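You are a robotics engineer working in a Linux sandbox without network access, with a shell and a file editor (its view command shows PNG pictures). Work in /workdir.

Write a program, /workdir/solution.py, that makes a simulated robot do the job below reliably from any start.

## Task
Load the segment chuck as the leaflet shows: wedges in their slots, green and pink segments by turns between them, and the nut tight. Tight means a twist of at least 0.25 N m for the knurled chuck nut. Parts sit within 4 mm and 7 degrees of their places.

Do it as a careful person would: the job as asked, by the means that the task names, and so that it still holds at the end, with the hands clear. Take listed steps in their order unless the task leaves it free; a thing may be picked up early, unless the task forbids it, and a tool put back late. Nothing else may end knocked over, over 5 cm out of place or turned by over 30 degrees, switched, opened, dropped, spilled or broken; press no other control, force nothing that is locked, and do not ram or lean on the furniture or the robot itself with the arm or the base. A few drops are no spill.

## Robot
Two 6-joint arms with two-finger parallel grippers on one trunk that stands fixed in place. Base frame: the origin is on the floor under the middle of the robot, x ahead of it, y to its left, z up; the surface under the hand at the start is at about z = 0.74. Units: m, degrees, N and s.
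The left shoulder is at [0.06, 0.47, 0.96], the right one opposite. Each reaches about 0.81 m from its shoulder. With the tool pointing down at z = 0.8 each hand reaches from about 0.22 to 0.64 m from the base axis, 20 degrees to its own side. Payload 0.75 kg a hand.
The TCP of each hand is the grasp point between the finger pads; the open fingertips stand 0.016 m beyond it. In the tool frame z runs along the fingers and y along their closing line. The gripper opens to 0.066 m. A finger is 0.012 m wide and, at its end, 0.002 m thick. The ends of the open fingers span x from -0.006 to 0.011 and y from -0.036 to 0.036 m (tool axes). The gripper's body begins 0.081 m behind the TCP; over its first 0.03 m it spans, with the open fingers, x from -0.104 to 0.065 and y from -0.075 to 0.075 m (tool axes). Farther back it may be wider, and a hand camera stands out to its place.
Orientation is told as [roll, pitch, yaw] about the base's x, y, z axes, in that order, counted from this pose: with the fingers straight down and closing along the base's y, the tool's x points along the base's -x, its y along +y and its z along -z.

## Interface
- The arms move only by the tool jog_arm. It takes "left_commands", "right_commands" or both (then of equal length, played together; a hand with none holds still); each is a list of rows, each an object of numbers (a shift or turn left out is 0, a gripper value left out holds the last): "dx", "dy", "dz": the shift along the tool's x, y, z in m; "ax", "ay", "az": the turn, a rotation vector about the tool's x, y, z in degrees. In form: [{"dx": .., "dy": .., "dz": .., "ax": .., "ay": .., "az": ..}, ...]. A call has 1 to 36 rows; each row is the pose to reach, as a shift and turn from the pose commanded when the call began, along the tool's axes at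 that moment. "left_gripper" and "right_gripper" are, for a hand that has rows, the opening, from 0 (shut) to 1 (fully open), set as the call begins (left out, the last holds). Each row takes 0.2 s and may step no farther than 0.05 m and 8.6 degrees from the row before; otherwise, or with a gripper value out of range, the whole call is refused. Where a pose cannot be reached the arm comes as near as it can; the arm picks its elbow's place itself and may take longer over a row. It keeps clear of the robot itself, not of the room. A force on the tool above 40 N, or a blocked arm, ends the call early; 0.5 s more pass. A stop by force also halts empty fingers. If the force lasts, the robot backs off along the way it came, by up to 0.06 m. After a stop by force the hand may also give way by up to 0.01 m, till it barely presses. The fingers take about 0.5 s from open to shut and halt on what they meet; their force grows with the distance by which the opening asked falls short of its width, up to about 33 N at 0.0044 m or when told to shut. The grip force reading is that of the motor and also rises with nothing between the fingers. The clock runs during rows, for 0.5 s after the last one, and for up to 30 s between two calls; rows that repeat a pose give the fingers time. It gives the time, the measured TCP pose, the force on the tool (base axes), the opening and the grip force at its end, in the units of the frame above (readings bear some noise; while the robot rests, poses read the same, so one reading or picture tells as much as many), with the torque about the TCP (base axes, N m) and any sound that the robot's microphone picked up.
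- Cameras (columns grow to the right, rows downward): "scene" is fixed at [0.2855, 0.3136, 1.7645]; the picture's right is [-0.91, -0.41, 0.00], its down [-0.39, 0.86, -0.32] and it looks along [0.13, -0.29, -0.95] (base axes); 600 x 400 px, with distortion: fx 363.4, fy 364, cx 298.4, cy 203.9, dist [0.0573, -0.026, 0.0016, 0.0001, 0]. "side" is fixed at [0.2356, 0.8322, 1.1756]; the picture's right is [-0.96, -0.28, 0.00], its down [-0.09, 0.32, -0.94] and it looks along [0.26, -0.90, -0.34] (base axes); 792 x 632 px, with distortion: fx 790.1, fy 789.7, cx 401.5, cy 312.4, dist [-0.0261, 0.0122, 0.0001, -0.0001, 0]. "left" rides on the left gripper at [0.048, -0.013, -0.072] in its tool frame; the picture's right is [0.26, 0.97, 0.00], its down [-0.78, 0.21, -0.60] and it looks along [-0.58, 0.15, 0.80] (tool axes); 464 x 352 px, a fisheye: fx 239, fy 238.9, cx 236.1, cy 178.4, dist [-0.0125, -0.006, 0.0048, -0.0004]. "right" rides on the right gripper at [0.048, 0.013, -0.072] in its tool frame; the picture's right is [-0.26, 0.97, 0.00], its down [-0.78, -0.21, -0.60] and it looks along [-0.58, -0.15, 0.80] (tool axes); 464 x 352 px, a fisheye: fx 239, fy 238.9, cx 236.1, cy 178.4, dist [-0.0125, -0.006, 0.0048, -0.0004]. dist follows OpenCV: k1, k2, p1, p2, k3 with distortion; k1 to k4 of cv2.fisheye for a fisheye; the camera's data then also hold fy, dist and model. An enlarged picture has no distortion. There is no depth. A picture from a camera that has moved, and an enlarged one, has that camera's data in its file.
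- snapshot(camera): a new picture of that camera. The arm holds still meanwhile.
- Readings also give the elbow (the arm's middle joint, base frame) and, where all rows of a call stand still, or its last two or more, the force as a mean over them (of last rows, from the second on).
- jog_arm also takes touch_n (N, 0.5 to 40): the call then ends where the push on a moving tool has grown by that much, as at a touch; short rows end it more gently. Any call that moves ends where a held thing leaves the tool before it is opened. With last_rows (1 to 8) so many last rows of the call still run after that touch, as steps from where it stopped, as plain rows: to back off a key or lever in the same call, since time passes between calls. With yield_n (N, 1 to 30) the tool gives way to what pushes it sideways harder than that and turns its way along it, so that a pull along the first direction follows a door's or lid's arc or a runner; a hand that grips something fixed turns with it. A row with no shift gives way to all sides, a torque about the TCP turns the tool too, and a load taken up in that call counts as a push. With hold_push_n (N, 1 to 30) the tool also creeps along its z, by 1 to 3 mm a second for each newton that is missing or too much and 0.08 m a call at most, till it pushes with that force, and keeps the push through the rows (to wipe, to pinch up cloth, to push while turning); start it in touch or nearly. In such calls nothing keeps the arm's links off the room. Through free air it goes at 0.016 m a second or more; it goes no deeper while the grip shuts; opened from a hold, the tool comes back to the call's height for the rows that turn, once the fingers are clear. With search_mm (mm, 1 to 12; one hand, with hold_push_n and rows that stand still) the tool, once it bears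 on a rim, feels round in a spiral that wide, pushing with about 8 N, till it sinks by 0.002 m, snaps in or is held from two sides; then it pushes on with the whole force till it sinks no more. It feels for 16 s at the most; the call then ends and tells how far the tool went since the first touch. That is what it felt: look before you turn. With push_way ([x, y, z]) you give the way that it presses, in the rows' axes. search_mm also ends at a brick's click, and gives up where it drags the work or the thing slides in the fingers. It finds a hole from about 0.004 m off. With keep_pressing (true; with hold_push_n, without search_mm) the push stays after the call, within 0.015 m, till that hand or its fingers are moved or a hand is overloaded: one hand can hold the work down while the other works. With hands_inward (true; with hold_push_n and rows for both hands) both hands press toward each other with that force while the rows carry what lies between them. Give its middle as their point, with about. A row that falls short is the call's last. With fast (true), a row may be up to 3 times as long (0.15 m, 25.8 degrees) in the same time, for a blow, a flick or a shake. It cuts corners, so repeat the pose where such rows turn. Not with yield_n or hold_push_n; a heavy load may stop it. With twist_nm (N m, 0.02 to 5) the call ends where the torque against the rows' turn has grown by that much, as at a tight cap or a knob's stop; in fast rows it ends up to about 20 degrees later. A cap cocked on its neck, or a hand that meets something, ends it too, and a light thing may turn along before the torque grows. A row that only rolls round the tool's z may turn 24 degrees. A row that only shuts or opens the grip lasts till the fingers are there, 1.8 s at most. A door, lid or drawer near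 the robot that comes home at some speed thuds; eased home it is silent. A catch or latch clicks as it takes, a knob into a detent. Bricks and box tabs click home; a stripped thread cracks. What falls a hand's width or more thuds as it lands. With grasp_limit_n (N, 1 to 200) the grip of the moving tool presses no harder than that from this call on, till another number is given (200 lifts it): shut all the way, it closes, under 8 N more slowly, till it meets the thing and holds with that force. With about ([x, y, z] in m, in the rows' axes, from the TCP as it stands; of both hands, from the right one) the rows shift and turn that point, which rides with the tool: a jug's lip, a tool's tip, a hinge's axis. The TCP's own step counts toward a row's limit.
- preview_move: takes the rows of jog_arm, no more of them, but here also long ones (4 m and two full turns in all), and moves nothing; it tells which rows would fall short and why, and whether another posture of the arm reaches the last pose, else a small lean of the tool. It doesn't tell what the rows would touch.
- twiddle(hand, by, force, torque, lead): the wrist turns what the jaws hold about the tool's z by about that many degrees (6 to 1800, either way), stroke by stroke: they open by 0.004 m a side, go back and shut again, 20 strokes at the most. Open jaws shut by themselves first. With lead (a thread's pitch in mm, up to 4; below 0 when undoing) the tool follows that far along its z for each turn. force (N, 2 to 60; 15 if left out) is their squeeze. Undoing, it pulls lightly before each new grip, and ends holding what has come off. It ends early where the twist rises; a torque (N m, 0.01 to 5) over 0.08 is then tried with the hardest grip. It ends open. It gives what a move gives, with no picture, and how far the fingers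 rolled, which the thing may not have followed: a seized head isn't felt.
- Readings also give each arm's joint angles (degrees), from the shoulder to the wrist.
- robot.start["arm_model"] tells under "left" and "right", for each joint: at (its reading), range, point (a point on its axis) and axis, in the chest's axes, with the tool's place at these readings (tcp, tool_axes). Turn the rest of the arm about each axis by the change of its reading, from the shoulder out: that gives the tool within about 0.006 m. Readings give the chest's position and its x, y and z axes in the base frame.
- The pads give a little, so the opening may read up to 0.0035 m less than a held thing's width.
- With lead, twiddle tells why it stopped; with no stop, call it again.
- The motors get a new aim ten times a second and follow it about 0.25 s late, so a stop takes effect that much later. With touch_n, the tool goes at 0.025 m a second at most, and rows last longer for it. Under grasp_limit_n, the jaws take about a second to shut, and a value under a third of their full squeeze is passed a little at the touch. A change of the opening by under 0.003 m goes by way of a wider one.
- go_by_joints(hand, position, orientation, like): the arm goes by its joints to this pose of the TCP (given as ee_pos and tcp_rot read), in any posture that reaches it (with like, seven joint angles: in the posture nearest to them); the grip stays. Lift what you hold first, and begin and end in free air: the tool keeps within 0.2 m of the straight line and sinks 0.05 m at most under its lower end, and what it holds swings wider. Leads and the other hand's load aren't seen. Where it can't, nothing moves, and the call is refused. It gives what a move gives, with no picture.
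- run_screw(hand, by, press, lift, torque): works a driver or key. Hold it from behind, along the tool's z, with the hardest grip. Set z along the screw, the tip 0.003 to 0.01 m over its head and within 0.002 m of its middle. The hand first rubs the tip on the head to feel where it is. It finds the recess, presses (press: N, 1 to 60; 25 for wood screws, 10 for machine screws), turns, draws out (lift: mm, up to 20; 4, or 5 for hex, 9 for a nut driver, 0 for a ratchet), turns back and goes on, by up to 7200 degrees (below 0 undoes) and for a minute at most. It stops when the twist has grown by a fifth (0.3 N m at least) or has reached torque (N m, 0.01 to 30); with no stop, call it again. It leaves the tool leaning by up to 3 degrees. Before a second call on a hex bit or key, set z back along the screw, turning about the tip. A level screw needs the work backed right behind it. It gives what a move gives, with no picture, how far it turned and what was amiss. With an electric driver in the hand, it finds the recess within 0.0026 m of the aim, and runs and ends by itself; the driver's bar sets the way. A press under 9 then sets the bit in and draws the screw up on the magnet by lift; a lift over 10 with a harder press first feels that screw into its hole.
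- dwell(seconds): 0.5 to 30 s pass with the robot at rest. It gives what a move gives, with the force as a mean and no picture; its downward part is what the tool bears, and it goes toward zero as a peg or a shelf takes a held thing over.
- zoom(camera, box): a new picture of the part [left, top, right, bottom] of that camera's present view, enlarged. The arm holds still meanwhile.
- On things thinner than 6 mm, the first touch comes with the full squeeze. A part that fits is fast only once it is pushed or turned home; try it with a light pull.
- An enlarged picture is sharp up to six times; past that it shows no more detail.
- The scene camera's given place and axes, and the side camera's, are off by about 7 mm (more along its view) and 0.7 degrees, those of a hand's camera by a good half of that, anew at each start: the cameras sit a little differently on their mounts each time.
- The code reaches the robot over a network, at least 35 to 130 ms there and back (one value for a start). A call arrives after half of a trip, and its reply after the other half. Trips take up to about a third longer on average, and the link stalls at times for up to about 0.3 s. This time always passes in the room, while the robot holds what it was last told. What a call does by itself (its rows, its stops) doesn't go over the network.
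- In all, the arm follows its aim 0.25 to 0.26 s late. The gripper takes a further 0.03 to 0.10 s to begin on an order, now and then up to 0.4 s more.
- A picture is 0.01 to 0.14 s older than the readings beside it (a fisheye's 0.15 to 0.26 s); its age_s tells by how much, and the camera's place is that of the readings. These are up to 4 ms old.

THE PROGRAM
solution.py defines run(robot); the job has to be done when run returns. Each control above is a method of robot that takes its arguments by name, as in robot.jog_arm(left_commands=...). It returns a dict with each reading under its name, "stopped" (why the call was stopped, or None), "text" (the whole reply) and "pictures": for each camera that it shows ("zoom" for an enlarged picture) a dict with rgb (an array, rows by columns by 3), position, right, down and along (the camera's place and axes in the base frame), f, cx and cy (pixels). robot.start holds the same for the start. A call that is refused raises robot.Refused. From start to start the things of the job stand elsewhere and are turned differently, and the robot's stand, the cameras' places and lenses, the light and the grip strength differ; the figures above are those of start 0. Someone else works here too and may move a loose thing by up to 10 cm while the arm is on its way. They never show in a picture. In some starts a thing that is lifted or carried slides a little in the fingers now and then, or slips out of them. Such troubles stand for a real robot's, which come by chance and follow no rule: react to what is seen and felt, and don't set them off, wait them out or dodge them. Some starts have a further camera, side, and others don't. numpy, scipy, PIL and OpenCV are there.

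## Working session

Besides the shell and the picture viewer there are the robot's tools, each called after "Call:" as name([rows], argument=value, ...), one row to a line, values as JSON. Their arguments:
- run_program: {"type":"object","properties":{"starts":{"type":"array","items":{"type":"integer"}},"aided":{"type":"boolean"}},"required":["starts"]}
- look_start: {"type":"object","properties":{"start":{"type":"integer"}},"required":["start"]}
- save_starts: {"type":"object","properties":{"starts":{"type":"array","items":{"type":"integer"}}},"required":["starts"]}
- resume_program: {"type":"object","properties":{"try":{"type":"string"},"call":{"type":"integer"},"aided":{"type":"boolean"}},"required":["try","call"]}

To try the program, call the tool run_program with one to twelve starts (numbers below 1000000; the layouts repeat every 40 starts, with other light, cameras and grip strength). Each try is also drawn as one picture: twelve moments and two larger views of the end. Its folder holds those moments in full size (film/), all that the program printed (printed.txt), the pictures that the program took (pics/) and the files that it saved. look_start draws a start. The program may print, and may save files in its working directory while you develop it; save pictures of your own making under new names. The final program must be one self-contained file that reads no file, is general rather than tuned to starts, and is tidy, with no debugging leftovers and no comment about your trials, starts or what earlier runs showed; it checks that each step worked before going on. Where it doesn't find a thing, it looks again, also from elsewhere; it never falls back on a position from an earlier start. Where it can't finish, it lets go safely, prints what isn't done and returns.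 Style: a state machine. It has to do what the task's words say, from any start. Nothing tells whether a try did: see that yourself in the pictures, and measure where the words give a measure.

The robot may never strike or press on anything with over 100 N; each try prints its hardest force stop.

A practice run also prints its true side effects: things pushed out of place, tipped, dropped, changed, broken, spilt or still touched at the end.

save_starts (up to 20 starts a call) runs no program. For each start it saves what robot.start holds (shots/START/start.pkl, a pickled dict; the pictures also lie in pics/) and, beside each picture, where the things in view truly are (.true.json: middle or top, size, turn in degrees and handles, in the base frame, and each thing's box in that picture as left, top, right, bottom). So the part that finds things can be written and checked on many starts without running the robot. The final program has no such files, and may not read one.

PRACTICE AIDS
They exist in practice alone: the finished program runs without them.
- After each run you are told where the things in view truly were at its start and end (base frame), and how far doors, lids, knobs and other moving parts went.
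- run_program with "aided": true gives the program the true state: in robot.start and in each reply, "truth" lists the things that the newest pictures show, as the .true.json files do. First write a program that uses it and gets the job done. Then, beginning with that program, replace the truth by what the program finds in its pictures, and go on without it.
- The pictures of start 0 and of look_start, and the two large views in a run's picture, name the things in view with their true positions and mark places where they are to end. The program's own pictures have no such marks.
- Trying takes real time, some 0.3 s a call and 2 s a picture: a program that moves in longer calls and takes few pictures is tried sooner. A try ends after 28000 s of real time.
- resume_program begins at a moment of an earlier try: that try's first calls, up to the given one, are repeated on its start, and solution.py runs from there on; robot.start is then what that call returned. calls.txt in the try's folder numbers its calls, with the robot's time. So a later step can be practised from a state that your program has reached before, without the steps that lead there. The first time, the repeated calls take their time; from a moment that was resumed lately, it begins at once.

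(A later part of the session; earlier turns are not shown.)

```bash
cd /workdir; cat src/k_job.py
```

```text
# ---------------------------------------------------------------- the job

DRAG_PULL, DRAG_LIFT = 9.0, 7.0
STROKE, ROLL = 165 * DEG, 24 * DEG      # the wrist's way to either side, and its turn in a row
PITCH = 1.75 * MM
NUT_GRIP, NUT_OPENING = 0.014, 0.057    # the TCP's height over the nut's foot, and the gap that clears it
SNUG, TIGHT, ENOUGH, AMPLE = 0.15, 0.25, 0.33, 0.42   # twists on the nut, N m
MOST_TRIES = 18
STANCES = [((-32, 32), 0.11), ((-65, 10), 0.05), ((65, -10), 0.05)]   # two turns of the hand, and how far back it stands
SWEEP = [np.array([x, y, TABLE_Z]) for y in (0.45, 0.15, -0.15, -0.45) for x in (0.36, 0.60)]
RETRY_OFFSETS = np.array([(0, 0, 0), (0, 0, 0), (0.5, 0.8, 0), (0.5, -0.8, 0), (-0.8, 0, 0)]) * MM


def facing(arm, point):
    """The tool's axes with the fingers down and the camera looking toward a point."""
    way = point - arm.chain.shoulder
    return rot(UP * np.arctan2(way[1], way[0])) * (-1, 1, -1)


def at_height(T, height):
    return shifted(T, UP * (TABLE_Z + height - T[2, 3]))


class Job:
    """The state machine: each state does one step, checks it and gives the next state."""

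    def __init__(self, robot):
        self.robot = robot
        self.arms = [Arm(robot, side) for side in ("left", "right")]
        self.bench = Bench()
        self.lost = True          # whether the chuck is still to be found
        self.doubts = set()       # places whose parts want a closer look
        self.viewpoints = []
        self.calibrated = False
        self.inspected = False
        self.pick = None
        self.spot = None
        self.drags = 0
        self.progress = 0         # the most parts that have been in place
        self.tries = 0            # picks and troubles since then
        self.strokes = 0
        self.idle_twists = []
        self.snug = False
        self.twist = 0.0          # the most that the nut has been tightened with, once it was down
        self.finished = False

    def run(self, state):
        while state and self.tries < MOST_TRIES + 6:
            try:
                state = state()
            except (Trouble, self.robot.Refused) as trouble:
                print(f"Trouble: {trouble}.")
                self.tries += 1
                state = self.recover
        self.report()

    def report(self):
        placed = Counter(part.kind for place, part in self.bench.seated.items() if place not in self.doubts)
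        undone = [f"{count} {kind} not in place" for kind, count in (Counter(ORDER) - placed).items()]
        if not self.finished or self.twist < TIGHT:
            undone.append("nut not tight")
        print("Not done: " + ", ".join(undone) if undone else f"Done: the nut is tight at {self.twist:.2f} N m.")

    # -- steps that the states share

    def park(self, arm):
        if not arm.parked:
            spot = arm.chain.shoulder + (0.17, np.sign(arm.chain.shoulder[1]) * 0.17, 0.03)
            arm.move(*route(arm, self.bench, pose(spot, facing(arm, spot))), stride=FAST)
            arm.parked = True

    def travel(self, arm, goal, gap=None):
        for other in self.arms:
            if other is not arm:
                self.park(other)
        arm.move(*route(arm, self.bench, goal), stride=FAST, gap=gap)

    def expect(self, arm, body):
        if not look(arm, self.bench, body):
            raise Trouble(f"the {body.kind} does not show as it should")

    def overlook(self, arm, point, turn, back, height):
        """Brings the open hand to where its camera looks down at a point."""
        R = rot(UP * turn) @ facing(arm, point)
        goal = at_height(pose(point + R[:, 0] * back, R), height)
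        while arm.solve(goal)[1] < 0.04:
            goal = shifted(goal, facing(arm, goal[:3, 3])[:, 0] * 0.01)
        self.travel(arm, goal, OPEN)

    def let_go(self, arm, gap, rise):
        arm.grip(gap)
        arm.load = None
        arm.move(shifted(arm.tool, UP * rise))

    # -- states

    def survey(self):
        """Takes stock with the scene camera, and notes where a hand's camera should look for what it misses."""
        bench = self.bench
        for arm in self.arms:
            self.park(arm)
        view = top_view(self.robot)
        sight = Sight(view, view.told)
        bench.edge, bench.leaflet, bench.loose = sight.near_edge(), sight.find_leaflet(), []
        sight.cover(bench.leaflet, 10)
        self.lost = not sight.find_chuck(bench)
        self.doubts = set() if self.lost else sight.doubts(bench)
        hints = [bench.seated[place].middle for place in self.doubts] + find_parts([sight], bench)
        self.viewpoints = [(point, *stance) for stance in STANCES for point in hints[:3]]
        self.viewpoints += [(point, *STANCES[0]) for point in [body.middle for body in bench.bodies()[:1]] + SWEEP]
        return self.search

    def search(self):
        """Looks from two sides with a hand's camera at the next viewpoint, as long as anything is amiss."""
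        bench = self.bench
        if not self.lost and not self.calibrated:
            return self.calibrate
        if not self.viewpoints or not (self.lost or self.doubts or bench.missing()) or self.tries > MOST_TRIES:
            return self.plan
        point, turns, back = self.viewpoints.pop(0)
        arm = min(self.arms, key=lambda arm: norm(point - arm.chain.shoulder))
        sights = []
        for turn in turns:
            self.overlook(arm, point, turn * DEG, back, 0.17)
            view = arm.picture()
            look(arm, bench, view=view)
            sights.append(Sight(view, arm.camera))
        if self.lost:
            sights[0].cover(bench.leaflet, 10)
            self.lost = not sights[0].find_chuck(bench)
            return self.search
        near = {place for place in self.doubts if norm((bench.seated[place].middle - point)[:2]) < 0.05}
        if ("plate", 0) not in bench.seated:
            for place in near & (sights[0].doubts(bench) | sights[1].doubts(bench)):
                del bench.seated[place]
        self.doubts -= near
        self.viewpoints[:0] = [(hint, *STANCES[1]) for hint in find_parts(sights, bench)[:1]
                               if turns is STANCES[0][0] and norm(hint - point) < 0.25]
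        return self.search

    def calibrate(self):
        """Lets each hand look at the chuck, which shows how far its readings are off."""
        for arm in self.arms:
            for turn, height in ((25 * DEG, 0.19), (-25 * DEG, 0.15)):
                self.overlook(arm, self.bench.chuck.middle, turn, 0.11, height)
                self.expect(arm, self.bench.chuck)
        self.calibrated = True
        return self.search

    def plan(self):
        bench = self.bench
        kind = bench.next_kind()
        self.tries = 0 if len(bench.seated) > self.progress else self.tries + 1
        self.progress = max(self.progress, len(bench.seated))
        if self.finished or self.tries > MOST_TRIES:
            return self.rest
        if self.lost:
            raise Trouble("the chuck is not found")
        if kind is None:
            return self.reach_nut
        bench.lane = []
        strays = (stray_pick(bench, self.arms, part) for part in bench.loose if not bench.stands_free(part))
        self.pick = next(filter(None, strays), None)
        if not self.pick and kind == "plate" and not self.inspected:
            self.inspected = True
            return self.survey
        if not self.pick and not bench.seated and self.drags < 3:
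            self.pick = self.plan_lane()
        self.pick = self.pick or plan_pick(bench, self.arms, kind)
        if not self.pick:
            raise Trouble(f"no {kind} is found within reach")
        return self.take

    def plan_lane(self):
        """The pick that slides the empty chuck within both arms' reach, or clears its way, if there is need."""
        bench = self.bench
        self.spot, in_way = plan_drag(bench, self.arms)
        if self.spot is None:
            return None
        way = self.spot - bench.chuck.T[:3, 3]
        bench.lane = [bench.chuck.at(shifted(bench.chuck.T, way * k / 4)) for k in range(1, 5)]
        pick = relay_pick(bench, self.arms, in_way[0]) if in_way else drag_pick(bench, self.arms, self.spot)
        if not pick:
            bench.lane = []
        return pick

    def take(self):
        bench, (_, arm, part, hold, width, _) = self.bench, self.pick
        top = TABLE_Z + RIM_TOP if part is bench.chuck else apply(part.T, part.shape.corners)[:, 2].max()
        over = UP * (top + 0.012 - apply(part.T @ hold, hand_points(width))[:, 2].min())
        self.travel(arm, shifted(part.T @ hold, over + UP * 0.02), opening(width))
        self.expect(arm, part)
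        for _ in range(3):
            arm.move(shifted(part.T @ hold, over), stride=FAST)
            self.expect(arm, part)
            if arm.miss(arm.within_reach(shifted(part.T @ hold, over)), PAD) < 4 * MM:
                break
        goal = part.T @ hold
        arm.settle(arm.within_reach(shifted(goal, over)), min(2.5 * MM, (opening(width) - width) / 3), PAD)
        arm.sink(goal)
        arm.settle(goal, 1.3 * MM, PAD)
        if arm.miss(goal, PAD) > 3.5 * MM:
            bench.mishaps.append(goal)
            raise Trouble(f"the fingers did not get round the {part.kind}")
        arm.grip(0)
        if not max(width - 0.017, 0.003) < arm.gap < width + 0.008:
            raise Trouble(f"the fingers did not close on the {part.kind}")
        if part is bench.chuck:
            return self.drag
        bench.loose.remove(part)
        arm.carry(part.at(part.T @ hold @ inverse(squared(part.kind, hold))), apply(hold, PAD))
        arm.move(shifted(arm.tool, UP * 0.022))
        if arm.gap < 0.006:
            raise Trouble(f"the {part.kind} slipped out of the fingers")
        return self.seat if self.pick.place else self.set_down

    def drag(self):
        """Pulls the chuck along its lane, easing its weight; the motors lead by what the pull bends the arm."""
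        arm, bench = self.pick.arm, self.bench
        self.drags += 1
        start = arm.tool
        way = self.spot - bench.chuck.T[:3, 3]
        lead = arm.chain.jacobian(arm.q)[:3].T @ ((unit(way) * DRAG_PULL + UP * DRAG_LIFT) @ start[:3, :3]) / STIFFNESS
        for _ in range(int(norm(way) / 0.02) + 4):
            done = (arm.tool - start)[:3, 3] @ unit(way)
            if done > norm(way) - 0.006 or abs(lead[0]) > 6.5 * DEG:
                break
            try:
                arm.follow(arm.path([shifted(start, unit(way) * min(done + 0.022, norm(way)))], SLOW), lead=lead)
            except Trouble:
                break
            lead = arm.command - arm.q - arm.sag - arm.play * arm.way
        bench.chuck.T = shifted(bench.chuck.T, (arm.tool - start)[:3, 3] * (1, 1, 0))
        arm.relax()
        self.let_go(arm, 0.026, 0.03)
        return self.survey

    def seat(self):
        bench, arm, name = self.bench, self.pick.arm, self.pick.place
        place = PLACES[name]

        def aim(height, aside=0.0):
            return at_height(goal @ pose(offset + X * aside), height) @ inverse(arm.load.T)

        def best_pose():
            cost, poses = seating_costs(bench, arm, name, inverse(arm.load.T)[None], np.array([self.pick.width]))
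            return poses[0] if np.isfinite(cost[0]) else None

        def foot():
            return (arm.tool @ arm.load.T)[2, 3] - TABLE_Z

        for attempt, offset in enumerate(RETRY_OFFSETS):
            goal = best_pose()
            if goal is None:
                break
            if attempt == 0:
                self.travel(arm, aim(place.hover + 0.012, place.aside))
            else:
                arm.move(shifted(arm.tool, UP * (place.hover + 0.004 - foot())))
            for _ in range(4):
                self.expect(arm, bench.chuck)
                if arm.miss(arm.within_reach(aim(place.hover, place.aside)), arm.load.T[:3, 3]) < 3 * MM:
                    break
                arm.move(aim(place.hover, place.aside))
            if name[0] not in ROUND:
                goal = bench.place_pose(name)
            arm.move(*[aim(place.gate + 0.0035, place.aside)] * (place.aside != 0), aim(place.gate))
            self.expect(arm, bench.chuck)
            for _ in range(3):
                if arm.miss(aim(min(foot(), place.gate + MM)), arm.load.T[:3, 3]) > 0.7 * MM:
                    lower = min(foot() - 0.7 * MM, place.gate)
                    arm.move(aim(lower if lower > place.ledges[0] + MM else place.gate))
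            if name[0] == "nut":
                arm.sink(aim(STUD_TOP - 0.007))
                return self.start_nut
            if all(arm.sink(aim(ledge - 0.0055), 0.003) < 0.0035 for ledge in place.ledges) and self.press_home(arm, goal):
                part = bench.seated[name] = arm.load.at(goal)
                self.let_go(arm, arm.gap + 0.009, 0.035)
                self.expect(arm, part)
                if not bench.place_of(part):
                    bench.loose.append(bench.seated.pop(name))
                return self.plan
        arm.move(shifted(arm.tool, UP * (place.hover + 0.004 - foot())))
        return self.set_down

    def press_home(self, arm, goal):
        """Lowers the held part straight down until it stands; tells whether it has got to the goal's height."""
        for _ in range(3):
            left = (arm.tool @ arm.load.T - goal)[2, 3]
            arm.follow(arm.path([shifted(arm.tool, -UP * (left + 0.004))], SLOW))
            left = (arm.tool @ arm.load.T - goal)[2, 3]
            if left < MM or arm.bears:
                break
            arm.hang_free()
        return left < 0.0045

    def set_down(self):
        bench, arm = self.bench, self.pick.arm
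        goal = Staging(bench, self.arms, arm.load.at(arm.tool @ arm.load.T)).best(arm, inverse(arm.load.T), arm.gap)[1]
        if goal is None:
            raise Trouble(f"there is no room to set the {arm.load.kind} down")
        self.travel(arm, shifted(goal, UP * 0.03) @ inverse(arm.load.T))
        look(arm, bench)
        arm.move(shifted(goal, UP * 0.012) @ inverse(arm.load.T))
        look(arm, bench)
        arm.settle(shifted(goal, UP * 0.010) @ inverse(arm.load.T), 2 * MM)
        if arm.sink(shifted(goal, -UP * 0.004) @ inverse(arm.load.T)) < 0.002:
            arm.sink(shifted(arm.tool, -UP * 0.006))
        part = arm.load.at(goal)
        bench.loose.append(part)
        self.let_go(arm, arm.gap + 0.016, 0.04)
        self.expect(arm, part)
        return self.plan

    def start_nut(self):
        """Turns the nut on to its thread, and tries it with a light pull."""
        arm, bench = self.pick.arm, self.bench
        before = arm.q[5]
        if arm.roll(STROKE - before, ROLL / 2, 2 * SNUG):
            arm.roll(before - arm.q[5], ROLL / 2)
        low = arm.tool
        arm.follow(arm.path([shifted(low, UP * 0.008)], SLOW))
        if (arm.tool - low)[2, 3] > 0.0045 and arm.force[2] > -10:
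            arm.move(shifted(arm.tool, UP * 0.012))
            raise Trouble("the nut did not take the thread")
        arm.relax()
        bench.seated["nut", 0] = arm.load.at(at_height(bench.chuck.T, (low @ arm.load.T)[2, 3] - TABLE_Z - MM))
        arm.load = None
        return self.grip_nut

    def reach_nut(self):
        nut = self.bench.seated["nut", 0]
        poses = [pose(nut.T[:3, 3] + UP * 0.05, facing(arm, nut.middle)) for arm in self.arms]
        arm, goal = min(zip(self.arms, poses), key=lambda pair: pair[0].strain(pair[1]))
        self.pick = Pick(0, arm, nut, None, None, ("nut", 0))
        self.travel(arm, goal, NUT_OPENING)
        arm.move(goal)
        self.expect(arm, nut)
        return self.grip_nut

    def grip_nut(self):
        arm, nut = self.pick.arm, self.bench.seated["nut", 0]
        arm.grip(NUT_OPENING)
        arm.roll(-STROKE - arm.q[5], ROLL)
        self.expect(arm, nut)
        goal = pose(nut.T[:3, 3] + UP * NUT_GRIP, rot(np.cross(arm.tool[:3, 2], -UP)) @ arm.tool[:3, :3])
        arm.settle(goal, 1.5 * MM, tries=3)
        if arm.miss(goal) > 3.5 * MM:
            raise Trouble("the fingers did not get round the nut")
        arm.grip(0)
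        if not 0.035 < arm.gap < 0.046:
            raise Trouble("the fingers did not close on the nut")
        return self.tighten if self.snug else self.turn_nut

    def turn_nut(self):
        """One stroke of the wrist, which ends early where the nut comes down on the collar."""
        arm, nut = self.pick.arm, self.bench.seated["nut", 0]
        before = arm.q[5]
        self.snug = arm.roll(STROKE - before, ROLL, SNUG)
        nut.T = shifted(nut.T, -UP * PITCH * (arm.q[5] - before) / (2 * np.pi))
        self.strokes += 1
        if self.strokes > 16:
            return self.finish
        if not self.snug:
            self.idle_twists.append(arm.twist)
        return self.grip_nut

    def tighten(self):
        """Turns in small steps until the twist is ample or the fingers slip."""
        arm = self.pick.arm
        idle = np.clip(np.median(self.idle_twists or [0.12]), 0.05, 0.2)
        twists, peaks = [0.0], [0.0]
        while peaks[-1] < AMPLE and len(peaks) < 40 and (len(peaks) < 8 or peaks[-1] > peaks[-6] + 0.02):
            arm.roll(4 * DEG, 3 * DEG)
            twists.append(arm.twist - idle)
            peaks.append(max(peaks[-1], np.mean(twists[-2:])))
        arm.relax()
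        self.twist = max(self.twist, peaks[-1])
        self.snug = peaks[-1] > SNUG
        self.strokes += 1
        return self.finish if self.twist > ENOUGH or self.strokes > 16 else self.grip_nut

    def finish(self):
        arm, nut = self.pick.arm, self.bench.seated["nut", 0]
        self.let_go(arm, NUT_OPENING, 0.04)
        self.expect(arm, nut)
        if nut.T[2, 3] > TABLE_Z + COLLAR_TOP + 0.004:
            self.twist = 0.0
        self.finished = True
        return self.survey

    def rest(self):
        for arm in self.arms:
            self.park(arm)
        return None

    def recover(self):
        """Puts down what a hand still holds, frees the hands and takes stock anew."""
        bench = self.bench
        for arm in self.arms:
            arm.read(self.robot.dwell(seconds=0.5))
            if arm.load and arm.gap > 0.006:
                bench.mishaps.append(arm.tool)
                part = arm.load.at(arm.tool @ arm.load.T)
                if not bench.place_of(part) and self.tries < MOST_TRIES + 3:
                    arm.move(shifted(arm.tool, UP * 0.03))
                    return self.set_down
                bench.add(part)
            if not arm.parked:
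                self.let_go(arm, max(arm.gap + 0.009 * arm.shut, 0.02), 0.03)
        return self.survey


def run(robot):
    job = Job(robot)
    job.run(job.survey)
```

```bash
cd /workdir; cat src/a_geom.py src/b_shapes.py
```

```text
import itertools
from collections import Counter, namedtuple
from functools import cached_property, lru_cache

import cv2
import numpy as np
from scipy.optimize import linear_sum_assignment
from scipy.spatial.transform import Rotation

MM = 1e-3
DEG = np.pi / 180
X, Y, UP = np.eye(3)
TABLE_Z = 0.74


# ---------------------------------------------------------------- poses

def rot(vector):
    return cv2.Rodrigues(np.asarray(vector, float))[0]


def rot_vector(R):
    return Rotation.from_matrix(R).as_rotvec()


def pose(p=(0, 0, 0), R=None):
    T = np.eye(4)
    T[:3, 3] = p
    if R is not None:
        T[:3, :3] = R
    return T


def flat_pose(x, y, yaw=0.0, z=TABLE_Z):
    return pose((x, y, z), rot(UP * yaw))


def inverse(T):
    return np.linalg.inv(T)


def apply(T, points):
    return np.asarray(points) @ T[:3, :3].T + T[:3, 3]


def shifted(T, shift):
    T = T.copy()
    T[..., :3, 3] += shift
    return T


def nudged(T, step):
    """T after a shift and a turn (six numbers) along its own axes."""
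    return T @ pose(step[:3], rot(step[3:]))


def difference(A, B):
    """The step along A's axes that leads from A to B."""
    D = inverse(A) @ B
    return np.r_[D[:3, 3], rot_vector(D[:3, :3])]


def blend(A, B, share):
    return nudged(A, difference(A, B) * share)


def yaw_of(T):
    return np.arctan2(T[1, 0], T[0, 0])


def norm(v):
    return np.linalg.norm(v, axis=-1)


def unit(v):
    return v / np.maximum(norm(v), 1e-12)[..., None]


def wrap(angle, period=2 * np.pi):
    return (angle + period / 2) % period - period / 2


def heading(angle):
    return np.stack([np.cos(angle), np.sin(angle), 0 * angle], -1)


# ---------------------------------------------------------------- shapes

class Shape:
    """A thing's visible edges and the convex solids that it is made of, in its own frame."""

    def __init__(self, spacing):
        self.spacing = spacing
        self.edges = np.zeros((0, 14))   # point, direction, two face normals, chamfer, rounded
        self.cylinders = []              # radius, bottom, top
        self.solids = []                 # face normals, face offsets, corners
        self.basin = None                # inner radius, height of a rim round a hollow

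    def add_edge(self, a, b, face_a, face_b, chamfer=0.0, rounded=False):
        count = max(1, round(norm(b - a) / self.spacing))
        points = a + np.outer((np.arange(count) + 0.5) / count, b - a)
        rest = np.r_[unit(b - a), face_a, face_b, chamfer, rounded]
        self.edges = np.r_[self.edges, np.c_[points, np.tile(rest, (count, 1))]]

    def add_circle(self, radius, z, flat, side, chamfer=0.0):
        """flat is +1 for a top edge, 0 for a foot; side is +1 for an outer wall, -1 for a bore."""
        count = max(20, round(2 * np.pi * radius / self.spacing))
        angles = np.arange(count) * 2 * np.pi / count
        out = heading(angles)
        face = np.tile(UP * flat, (count, 1)) if flat else out * side
        self.edges = np.r_[self.edges, np.c_[out * radius + UP * z, heading(angles + np.pi / 2), face,
                                             out * side, np.full(count, chamfer), np.zeros(count)]]

    def add_solid(self, low, high):
        """The solid between two level polygons that run anticlockwise; gives its side normals."""
        sides = unit(np.cross(np.roll(low, -1, 0) - low, high - low))
        normals = np.r_[sides, [UP, -UP]]
        offsets = np.r_[(sides * low).sum(1), high[0, 2], -low[0, 2]]
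        self.solids.append((normals, offsets, np.r_[low, high]))
        return sides

    def add_prism(self, outline, bottom, top, chamfer=0.0, sides=None, floor=False):
        low, high = (np.c_[outline, np.full(len(outline), z)] for z in (bottom, top))
        normals = self.add_solid(low, high)
        for i in range(len(low)) if sides is None else sides:
            j = (i + 1) % len(low)
            self.add_edge(high[i], high[j], UP, normals[i], chamfer)
            self.add_edge(low[i], low[j], normals[i] if floor else -UP, normals[i], 0 if floor else chamfer)
            if not floor:
                rounded = normals[i - 1] @ normals[i] > 0.9
                self.add_edge(low[i], high[i], normals[i - 1], normals[i], 0 if rounded else chamfer, rounded)

    def add_cylinder(self, radius, bottom, top, chamfer, solid=True):
        self.add_circle(radius, top, 1, 1, chamfer)
        self.add_circle(radius, bottom, 0, 1)
        self.cylinders.append((radius, bottom, top - chamfer))
        if solid:
            ring = heading(np.arange(20) * np.pi / 10) * radius
            self.add_solid(ring + UP * bottom, ring + UP * top)

    @cached_property
    def rim(self):
        ring = heading(np.arange(36) * 10 * DEG) * CHUCK_RADIUS
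        return [np.r_[ring, ring + UP * RIM_TOP]] if self.basin else []

    @cached_property
    def corners(self):
        return np.concatenate([solid[2] for solid in self.solids] + self.rim)

    @cached_property
    def middle(self):
        return (self.corners.min(0) + self.corners.max(0)) / 2

    @cached_property
    def radius(self):
        return norm(self.corners - self.middle).max()

    def facing_edges(self, eye):
        """Points, directions and, on the outline, outward normals of the edges that face the eye."""
        E = self.edges
        points, along, a, b, chamfer = E[:, :3], E[:, 3:6], E[:, 6:9], E[:, 9:12], E[:, 12:13]
        sight = unit(eye - points)
        sees_a, sees_b = (a * sight).sum(1) > 0, (b * sight).sum(1) > 0
        outline = sees_a ^ sees_b
        keep = np.where(E[:, 13] > 0, outline, sees_a | sees_b)
        out = unit(np.cross(along, sight))
        out *= np.sign((out * (a + b)).sum(1))[:, None]
        share = np.where(outline, (out * (a - b)).sum(1) > 0, 0.5)[:, None]
        points = points - chamfer * (share * b + (1 - share) * a)
        found = [np.c_[points, along, out * (outline | ((a * b).sum(1) > 0.999))[:, None]][keep]]
        for radius, bottom, top in self.cylinders:
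            if norm(eye[:2]) > radius:
                for sign in (-1, 1):
                    side = heading(np.arctan2(eye[1], eye[0]) + sign * np.arccos(radius / norm(eye[:2])))
                    zs = np.arange(bottom + self.spacing / 2, top, self.spacing)
                    found.append(np.c_[side * radius + np.outer(zs, UP), np.tile(np.r_[UP, side], (len(zs), 1))])
        found = np.concatenate(found)
        return found[:, :3], found[:, 3:6], found[:, 6:]

    def hides(self, points, eye, margin):
        """Which points the shape, grown by the margin, hides from the eye."""
        sight = unit(eye - points)
        reach = norm(eye - points)
        start = points + sight * 1.5 * MM
        hidden = np.zeros(len(points), bool)
        for normals, offsets, _ in self.solids:
            slope = sight @ normals.T
            t = (offsets + margin - start @ normals.T) / np.where(abs(slope) < 1e-9, 1e-9, slope)
            hidden |= np.where(slope < 0, t, 0).max(1) < np.minimum(np.where(slope >= 0, t, 9).min(1), reach)
        if self.basin:
            inner, top = self.basin
            rise = np.maximum(sight[:, 2], 1e-6)
            at_top = norm((start + sight * ((top - start[:, 2]) / rise)[:, None])[:, :2])
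            inside = norm(points[:, :2]) < inner + MM
            beyond = norm(points[:, :2]) > CHUCK_RADIUS + MM
            hidden |= (points[:, 2] < top - 3 * MM) & np.where(inside, at_top > inner + MM,
                                                               beyond & (at_top < CHUCK_RADIUS))
        return hidden

    def distance(self, points):
        """A lower bound of each point's distance from the shape; below zero inside it."""
        gaps = [(points @ normals.T - offsets).max(1) for normals, offsets, _ in self.solids]
        if self.basin:
            inner, top = self.basin
            radius = norm(points[:, :2])
            gaps.append(np.max([inner - radius, radius - CHUCK_RADIUS, points[:, 2] - top], 0))
            gaps.append(np.maximum(radius - CHUCK_RADIUS, points[:, 2] - FLOOR))
        return np.min(gaps, 0)


FINGERTIP = 0.016
CHUCK_RADIUS = 0.100
FLOOR, STAR_TOP, RIM_TOP, STUD_TOP = 0.0163, 0.0283, 0.038, 0.094
HEIGHT = {"chuck": STUD_TOP, "wedge": 0.030, "green": 0.085, "pink": 0.085,
          "plate": 0.026, "collar": 0.009, "nut": 0.019}


def chuck_shape():
    shape = Shape(3.5 * MM)
    shape.add_cylinder(CHUCK_RADIUS, MM, RIM_TOP, 2 * MM, solid=False)
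    shape.add_circle(0.092, RIM_TOP, 1, -1, 1.6 * MM)
    shape.add_circle(0.092, FLOOR, 0, -1)
    shape.basin = (0.092, RIM_TOP)
    hub = []
    for k in range(6):
        this, following = (rot(UP * n * np.pi / 3)[:2, :2] for n in (k, k + 1))
        land = [this @ (0.0377, 0.0077), this @ (0.0668, 0.0115),
                following @ (0.0668, -0.0115), following @ (0.0377, -0.0077)]
        shape.add_prism(land, FLOOR, STAR_TOP, sides=range(3), floor=True)
        hub += [this @ (0.0377, -0.0077), land[0]]
    shape.add_prism(hub, FLOOR, STAR_TOP, sides=range(0, 12, 2), floor=True)
    shape.add_cylinder(0.0059, STAR_TOP, STUD_TOP, MM)
    return shape


def wedge_shape():
    shape = Shape(2.5 * MM)
    shape.add_prism([(-0.0255, -0.0065), (0.0255, -0.0133), (0.0255, 0.0133), (-0.0255, 0.0065)],
                    0, HEIGHT["wedge"], 0.4 * MM)
    return shape


def segment_shape():
    shape = Shape(3 * MM)
    angles = np.linspace(-1, 1, 9) * np.arcsin(0.032 / 0.088)
    arc = heading(angles)[:, :2] * 0.088 + (0.0131 - 0.088, 0)
    shape.add_prism([(-0.0131, -0.0237), *arc, (-0.0131, 0.0237)], 0, HEIGHT["green"], 0.5 * MM)
    return shape


def ring_shape(steps, bore, spacing):
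    shape = Shape(spacing)
    for radius, bottom, top in steps:
        shape.add_cylinder(radius, bottom, top, 0.8 * MM)
    shape.add_circle(bore, steps[-1][2], 1, -1, 0.8 * MM)
    return shape


def leaflet_shape():
    """A leaning board and its foot, from the middle of their front edge."""
    shape = Shape(1.0)
    plan = np.array([(0, -0.21, 0), (1, -0.21, 0), (1, 0.21, 0), (0, 0.21, 0)])
    board, foot = plan * (0.006, 1, 1), plan * (0.23, 1, 1)
    shape.add_solid(board, board + (0.149, 0, 0.257))
    shape.add_solid(foot, foot + UP * 0.012)
    return shape


def finger_outline(side, rise):
    """A finger's section so far behind its tip; side is the sign of its y, and y = 0 is the pad."""
    near, far = 0.0079 + 0.211 * rise, -0.0022 - 0.33 * rise
    low, high = sorted((side * (0.0003 + 0.09 * rise), side * (0.0019 + 0.407 * rise)))
    return np.array([(x, y, FINGERTIP - rise) for x, y in ((far, low), (near, low), (near, high), (far, high))])


def finger_shape(side):
    shape = Shape(1.5 * MM)
    tip, middle = finger_outline(side, 0.0), finger_outline(side, 0.04)
    normals = shape.add_solid(finger_outline(side, 0.055), tip)
    for i in range(4):
        shape.add_edge(tip[i], tip[(i + 1) % 4], UP, normals[i], rounded=True)
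        shape.add_edge(tip[i], middle[i], normals[i - 1], normals[i], rounded=True)
    root = finger_outline(side, 0.06) + np.outer((-1, 1, 1, -1), (0.007, 0, 0)) + UP * 0.014
    shape.add_solid(root - UP * 0.05, root)
    return shape


SHAPES = {
    "chuck": chuck_shape(), "wedge": wedge_shape(), "green": segment_shape(), "pink": segment_shape(),
    "plate": ring_shape([(0.056, 0.0004, 0.008), (0.019, 0.008, 0.026)], 0.0063, 3 * MM),
    "collar": ring_shape([(0.015, 0.0004, 0.009)], 0.0064, 1.5 * MM),
    "nut": ring_shape([(0.0212, 0.006, 0.019)], 0.0061, 2 * MM),
    "leaflet": leaflet_shape(),
}
FINGERS = {side: finger_shape(side) for side in (-1, 1)}


class Body:
    """A shape at a pose."""

    def __init__(self, kind, T, shape=None):
        self.kind = kind
        self.T = T
        self.shape = shape or SHAPES[kind]

    @property
    def middle(self):
        return apply(self.T, self.shape.middle)

    def at(self, T):
        return Body(self.kind, T, self.shape)

    def distance(self, points):
        return self.shape.distance(apply(inverse(self.T), points))


def finger_bodies(tool, gap):
    return [Body("finger", tool @ pose((0, side * gap / 2, 0)), FINGERS[side]) for side in (-1, 1)]
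```

```bash
cd /workdir; cat src/d_kin.py src/e_arm.py
```

```text
# ---------------------------------------------------------------- kinematics

class Chain:
    """An arm's six joints. Angles are in radians, signed so that both arms share one formula."""

    def __init__(self, model, chest):
        self.signs = np.where([1, 0, 0, 1, 0, 1], np.sign(model["axis"][0][2]), 1)
        points = np.array(model["point"]) + chest
        self.shoulder = points[1]
        upper = points[3] - points[1]
        self.upper = norm(upper)
        forward = np.cross(model["axis"][1], UP)
        self.bend = np.arctan2(upper @ forward, upper[2]) - model["at"][1] * DEG
        self.fore = norm(points[5] - points[3])
        self.hand = norm(np.array(model["tcp"]) + chest - points[5])
        self.limits = np.sort(np.delete(model["range"], 2, 0) * self.signs[:, None], 1) * DEG

    def forward(self, q, with_axes=False):
        y = np.array([0.0, 1.0, 0.0])
        base = rot(UP * q[0])
        elbow = self.shoulder + base @ rot(y * (q[1] + self.bend)) @ UP * self.upper
        fore = base @ rot(y * (q[1] + q[2]))
        wrist = elbow + fore[:, 2] * self.fore
        rolled = fore @ rot(UP * q[3])
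        R = rolled @ rot(y * q[4]) @ rot(UP * q[5])
        T = pose(wrist + R[:, 2] * self.hand, R)
        if not with_axes:
            return T
        axes = np.array([UP, base[:, 1], base[:, 1], fore[:, 2], rolled[:, 1], R[:, 2]])
        return T, axes, np.array([self.shoulder, self.shoulder, elbow, wrist, wrist, wrist])

    def jacobian(self, q):
        """The tool's step (see nudged) for each joint's turn."""
        T, axes, points = self.forward(q, True)
        return np.r_[T[:3, :3].T @ np.cross(axes, T[:3, 3] - points).T, T[:3, :3].T @ axes.T]

    def solve(self, T):
        """Joint angles for tool poses (..., 4, 4), elbow up, and the stretch that is left at the elbow (m)."""
        arm = T[..., :3, 3] - self.hand * T[..., :3, 2] - self.shoulder
        q0 = np.arctan2(arm[..., 1], arm[..., 0])
        length = norm(arm)
        slack = self.upper + self.fore - length
        length = np.minimum(length, self.upper + self.fore - 1e-5)
        slope = np.arctan2(norm(arm[..., :2]), arm[..., 2])
        square = self.upper ** 2 - self.fore ** 2
        upper = slope - np.arccos(np.clip((length ** 2 + square) / (2 * length * self.upper), -1, 1))
        fore = slope + np.arccos(np.clip((length ** 2 - square) / (2 * length * self.fore), -1, 1))
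        out = heading(q0)
        c, s = np.cos(fore)[..., None], np.sin(fore)[..., None]
        W = np.stack([c * out - s * UP, heading(q0 + np.pi / 2), s * out + c * UP], -2) @ T[..., :3, :3]
        q = np.stack([q0, upper - self.bend, fore - upper + self.bend, np.arctan2(W[..., 1, 2], W[..., 0, 2]),
                      np.arccos(np.clip(W[..., 2, 2], -1, 1)), np.arctan2(W[..., 2, 1], -W[..., 2, 0])], -1)
        return q, slack


# ---------------------------------------------------------------- arms

class Trouble(Exception):
    """A step did not go as it should."""


OPEN = 0.066
PLAY = np.array([0.19, 0.64, 0.30, 0.05, 0.05, 0.18]) * DEG   # half the lead that friction takes up
PLAY_PER_REACH = np.array([0, 0.53, 0, 0, 0, 0]) * DEG         # for each metre beyond the first half
PLAY_PER_WEIGHT = np.array([0.03, 0.09, 0, 0, 0, 0]) * DEG     # for each newton that is carried
WEIGHT = {"wedge": 2.2, "green": 2.6, "pink": 2.6, "plate": 2.1, "collar": 0.1, "nut": 1.5}
TOUCH = 3.8                                                    # an empty hand that reads more, upward, bears on something
MOST_SAG = 2.5 * DEG
LEAST_TURN = np.array([0.04, 0.05, 0.05, 0, 0, 0.1]) * DEG     # a joint with less to do is left at rest
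SCATTER = 0.12 * DEG                                           # of where a joint comes to rest
STIFFNESS = np.array([80.0, 260.0, 220.0, 75.0, 140.0, 30.0])  # N m a radian
STEADY_ERRORS = np.r_[np.full(6, 2.2 * DEG), 12 * MM, 12 * MM, 2 * MM]
POSTURE_ERRORS = np.r_[np.full(3, 1.6 * MM), np.full(3, 0.5 * DEG)]
SLOW, FAST = 0.018, 0.04                                       # the longest steps of a row
EASE_IN, EASE_OUT = (0.2, 0.5, 0.8), (0.06, 0.12, 0.25, 0.45, 0.7)
STAND = (0.205, 0.85)                                          # x and z below which the robot's stand is in the way
HAND_CORNERS = np.array([(x, side * y, z) for side in (-1, 1) for x, y, z in
                         ((0, 35, 16), (25, 79, -75), (-25, 79, -75), (71, 30, -66), (-115, 28, -98))]) * MM
ROW_KEYS = ("dx", "dy", "dz", "ax", "ay", "az")


def eased(length):
    """Shares of a way, one a row, that would take so many rows at full speed."""
    for count in itertools.count(1):
        speeds = np.minimum(np.r_[EASE_IN, np.ones(count)][:count], np.r_[EASE_OUT, np.ones(count)][count - 1::-1])
        if speeds.sum() >= length:
            return np.cumsum(speeds) / speeds.sum()


class Arm:
    """One arm: it learns from its camera how far its readings are off, and leads each joint by its friction."""

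    def __init__(self, robot, side):
        self.robot, self.side = robot, side
        self.chain = Chain(robot.start["arm_model"][side], robot.start["chest position"])
        self.errors = np.zeros(15)       # joint offsets, shift of the base, step of the tool in this posture
        self.doubt = np.diag(np.r_[STEADY_ERRORS, POSTURE_ERRORS] ** 2)
        self.load = None                 # the held body, in the tool frame
        self.hold = None                 # its pose as it was gripped, or after it last slid
        self.glimpse = None              # its pose as the last picture alone showed it
        self.q = None
        self.read(robot.start)
        self.command = self.q
        self.sag = np.zeros(6)           # the command's lead at which friction bears nothing
        self.sag_doubt = np.full(6, DEG ** 2)
        self.way = np.zeros(6)           # how each joint was last driven
        self.parked = False
        self.shut = False
        self.mount, self.mount_support = None, -1.0
        self.fit_mount(View(robot.start["pictures"][side]))

    def read(self, reply):
        R = Rotation.from_euler("xyz", reply[self.side + "_tcp_rot"], degrees=True).as_matrix() * (-1, 1, -1)
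        q = self.chain.solve(pose(reply[self.side + "_ee_pos"], R))[0]
        if self.q is not None:
            keep = np.r_[np.ones(9), np.full(6, np.exp(-norm(q - self.q) / (50 * DEG)))]
            self.errors *= keep
            self.doubt *= np.outer(keep, keep)
            self.doubt[9:, 9:] += np.diag(POSTURE_ERRORS ** 2) * (1 - keep[-1] ** 2)
        self.q, self.gap, self.force = q, reply[self.side + "_finger_gap"], np.array(reply[self.side + "_force"])
        self.twist = -R[:, 2] @ reply[self.side + "_moment"]

    def carry(self, body, contact):
        """Takes a body as held; the fingers have brought its contact point midway between them."""
        T = inverse(self.tool) @ body.T
        self.load = body.at(shifted(T, -Y * apply(T, contact)[1]))
        self.hold, self.glimpse = self.load.T, None

    @property
    def weight(self):
        return WEIGHT[self.load.kind] if self.load else 0.0

    @property
    def play(self):
        reach = norm((self.tool[:3, 3] - self.chain.shoulder)[:2])
        return PLAY + PLAY_PER_REACH * (reach - 0.5) + PLAY_PER_WEIGHT * self.weight

    @property
    def bears(self):
        return self.force[2] > TOUCH - self.weight

    def true_pose(self, q):
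        return shifted(nudged(self.chain.forward(q + self.errors[:6]), self.errors[9:]), self.errors[6:9])

    @property
    def tool(self):
        return self.true_pose(self.q)

    @property
    def camera(self):
        return self.tool @ self.mount

    def solve(self, tools):
        """Joint readings at which the tool truly has these poses, and the stretch that is left."""
        q, slack = self.chain.solve(shifted(tools, -self.errors[6:9]) @ inverse(nudged(pose(), self.errors[9:])))
        return q - self.errors[:6], slack

    def strain(self, tools):
        """How near these poses are to the arm's limits or its stand: small is easy, infinite is beyond them."""
        q, slack = self.solve(tools)
        room = np.minimum(q - self.chain.limits[:, 0], self.chain.limits[:, 1] - q) / DEG
        room = np.min([room[..., 1] - 1, room[..., 5] - 5, q[..., 4] / DEG - 12, room[..., [0, 2, 3, 4]].min(-1) - 3], 0)
        corners = tools[..., (0, 2), :3] @ HAND_CORNERS.T + (tools[..., (0, 2), 3] - STAND)[..., None]
        room = np.minimum(room, corners.max(-2).min(-1) / (2 * MM))
        return np.where((room > 0) & (slack > 4 * MM), 6 * np.exp(-abs(room) / 4) + 0.05 / abs(slack), np.inf)

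    # -- what the camera teaches

    def camera_slopes(self):
        R, p = self.mount[:3, :3], self.mount[:3, 3]
        to_camera = np.block([[R.T, R.T @ np.cross(np.eye(3), p).T], [np.zeros((3, 3)), R.T]])
        return to_camera @ np.c_[self.chain.jacobian(self.q + self.errors[:6]),
                                 np.r_[self.tool[:3, :3].T, np.zeros((3, 3))], np.eye(6)]

    def camera_spread(self):
        slopes = self.camera_slopes()
        return np.linalg.cholesky(slopes @ self.doubt @ slopes.T)

    def learn(self, fit):
        slopes = self.camera_slopes()
        before = slopes @ self.doubt @ slopes.T
        gain = self.doubt @ slopes.T @ np.linalg.inv(before)
        self.doubt -= gain @ (before - fit.covariance) @ gain.T
        self.doubt[9:, 9:] += np.diag((0.4 * POSTURE_ERRORS) ** 2)
        for _ in range(2):
            self.errors += gain @ difference(self.camera, fit.camera)

    def fit_mount(self, view):
        fit = find_mount(view, inverse(self.chain.forward(self.q)) @ view.told, self.gap)
        if fit.support.min() > self.mount_support:
            self.mount, self.mount_support = fit.camera, fit.support.min()

    def picture(self):
        view = View(self.robot.snapshot(camera=self.side)["pictures"][self.side])
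        if self.mount_support < 0.85 and not self.load:
            self.fit_mount(view)
        view.riders = finger_bodies(inverse(self.mount), self.gap)
        return view

    # -- moving

    def send(self, commands, gap=None):
        """Runs the motors through these joint angles; a gap is set as they start."""
        fingers = {} if gap is None else {self.side + "_gripper": float(np.clip(gap / OPEN, 0, 1))}
        self.shut = self.shut if gap is None else gap == 0
        while len(commands):
            start = self.chain.forward(self.command)
            steps = [np.zeros(6)]
            while len(commands) and len(steps) <= 36 and norm(steps[-1][3:]) < 140 * DEG:
                jump = difference(start, self.chain.forward(commands[0])) - steps[-1]
                share = 1 / max(1, np.ceil(norm(jump[:3]) / 0.049), np.ceil(norm(jump[3:]) / (8.4 * DEG)))
                self.command = self.command + (commands[0] - self.command) * share
                steps.append(difference(start, self.chain.forward(self.command)).round(9))
                commands = commands[1:] if share == 1 else commands
            rows = [dict(zip(ROW_KEYS, map(float, np.r_[step[:3], step[3:] / DEG]))) for step in steps[1:]]
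            reply = self.robot.jog_arm(**{self.side + "_commands": rows}, **fingers)
            self.read(reply)
            fingers = {}
            if reply["stopped"] or "out of reach" in reply["text"]:
                self.forget_command()
            if reply["stopped"]:
                raise Trouble(f"the {self.side} arm {reply['stopped']}")

    def forget_command(self):
        """For when the robot has set the motors' aim by itself."""
        self.command, self.way = self.q + self.sag, np.zeros(6)
        self.sag_doubt[:] = DEG ** 2

    def follow(self, path, gap=None, lead=0):
        """Moves the joints through these readings, each led by its friction in the way that it turns."""
        commands, last, play = [], self.q, self.play
        self.way = np.zeros(6)
        for q in path:
            turns = abs(q - last) > LEAST_TURN
            self.way = np.where(turns, np.sign(q - last), self.way)
            last = np.where(turns, q, last)
            commands.append(np.clip(q + self.sag + play * self.way + lead, *self.chain.limits.T))
        self.sag_doubt += (0.04 * DEG) ** 2 + (0.03 * norm(path[-1] - self.q)) ** 2
        self.parked = False
        self.send(commands, gap)

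    def hang_free(self):
        """Learns the sag from where the joints came to rest, with nothing but friction holding them back."""
        lead, play = self.command - self.q, self.play
        gain = abs(self.way) * self.sag_doubt / (self.sag_doubt + SCATTER ** 2)
        self.sag += gain * (lead - play * self.way - self.sag)
        self.sag = np.clip(self.sag, lead - play - 2 * SCATTER, lead + play + 2 * SCATTER)
        self.sag_doubt *= 1 - gain
        astray = np.where(abs(self.sag) > MOST_SAG, self.sag, 0)
        self.command, self.sag = self.command - astray, self.sag - astray

    def relax(self):
        """Takes the push off the tool without moving it."""
        self.send(np.linspace(self.command, self.q + self.sag, 4)[1:])

    def within_reach(self, T):
        """The pose, drawn toward the shoulder as far as it is too distant."""
        inward = unit((self.chain.shoulder - T[:3, 3]) * (1, 1, 0))
        for _ in range(4):
            T = shifted(T, inward * max(0, 4 * MM - self.solve(T)[1]))
        return T

    def line(self, start, goal, stride):
        """Joint readings along a straight line, easing in and out."""
        a, b = (self.solve(self.within_reach(T))[0] for T in (start, goal))
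        samples = [self.true_pose(q) for q in np.linspace(a, b, 7)]
        turn = sum(norm(difference(A, B)[3:]) for A, B in zip(samples, samples[1:]))
        way = goal[:3, 3] - start[:3, 3]
        poses = [pose(start[:3, 3] + way * share, self.true_pose(a + (b - a) * share)[:3, :3])
                 for share in eased(max(norm(way) / stride, turn / (7 * DEG)))]
        return [self.solve(self.within_reach(T))[0] for T in poses]

    def path(self, goals, stride):
        return [q for start, goal in zip([self.tool, *goals], goals) for q in self.line(start, goal, stride)]

    def move(self, *goals, stride=SLOW, gap=None):
        """Goes through free air by way of these poses."""
        self.follow(self.path(goals, stride), gap)
        self.hang_free()

    def miss(self, goal, point=(0, 0, 0)):
        """How far the tool's point is from its goal; heights count by half and a degree counts as a millimetre."""
        shift = (apply(goal, point) - apply(self.tool, point)) * (1, 1, 0.5)
        return max(norm(shift), norm(difference(self.tool, goal)[3:]) / DEG * MM)

    def settle(self, goal, tolerance, point=(0, 0, 0), tries=2):
        for _ in range(tries):
            if self.miss(goal, point) > tolerance:
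                self.move(goal)

    def sink(self, goal, enough=1.5 * MM):
        """Goes down to a pose, unless it comes to bear on something before; gives the height that is left."""
        aim = goal
        for _ in range(3):
            self.follow(self.path([aim], SLOW))
            left = (self.tool - goal)[2, 3]
            if self.bears:
                break
            self.hang_free()
            if left < enough:
                break
            aim = shifted(goal, -UP * left / 2)
        return left

    def grip(self, gap):
        self.send([self.command], gap)
        self.sag_doubt += (0.5 * DEG) ** 2

    def roll(self, angle, step, twist=None):
        """Turns the last joint alone; tells whether the given twist has stopped it."""
        rows = [{"az": float(angle * share / DEG)} for share in eased(abs(angle) / step)]
        reply = self.robot.jog_arm(**{self.side + "_commands": rows}, **({"twist_nm": twist} if twist else {}))
        self.read(reply)
        self.command = self.command + np.eye(6)[5] * angle
        if reply["stopped"]:
            self.forget_command()
            if "torque grew" not in reply["stopped"]:
                raise Trouble(f"the {self.side} arm {reply['stopped']}")
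        return bool(reply["stopped"])
```

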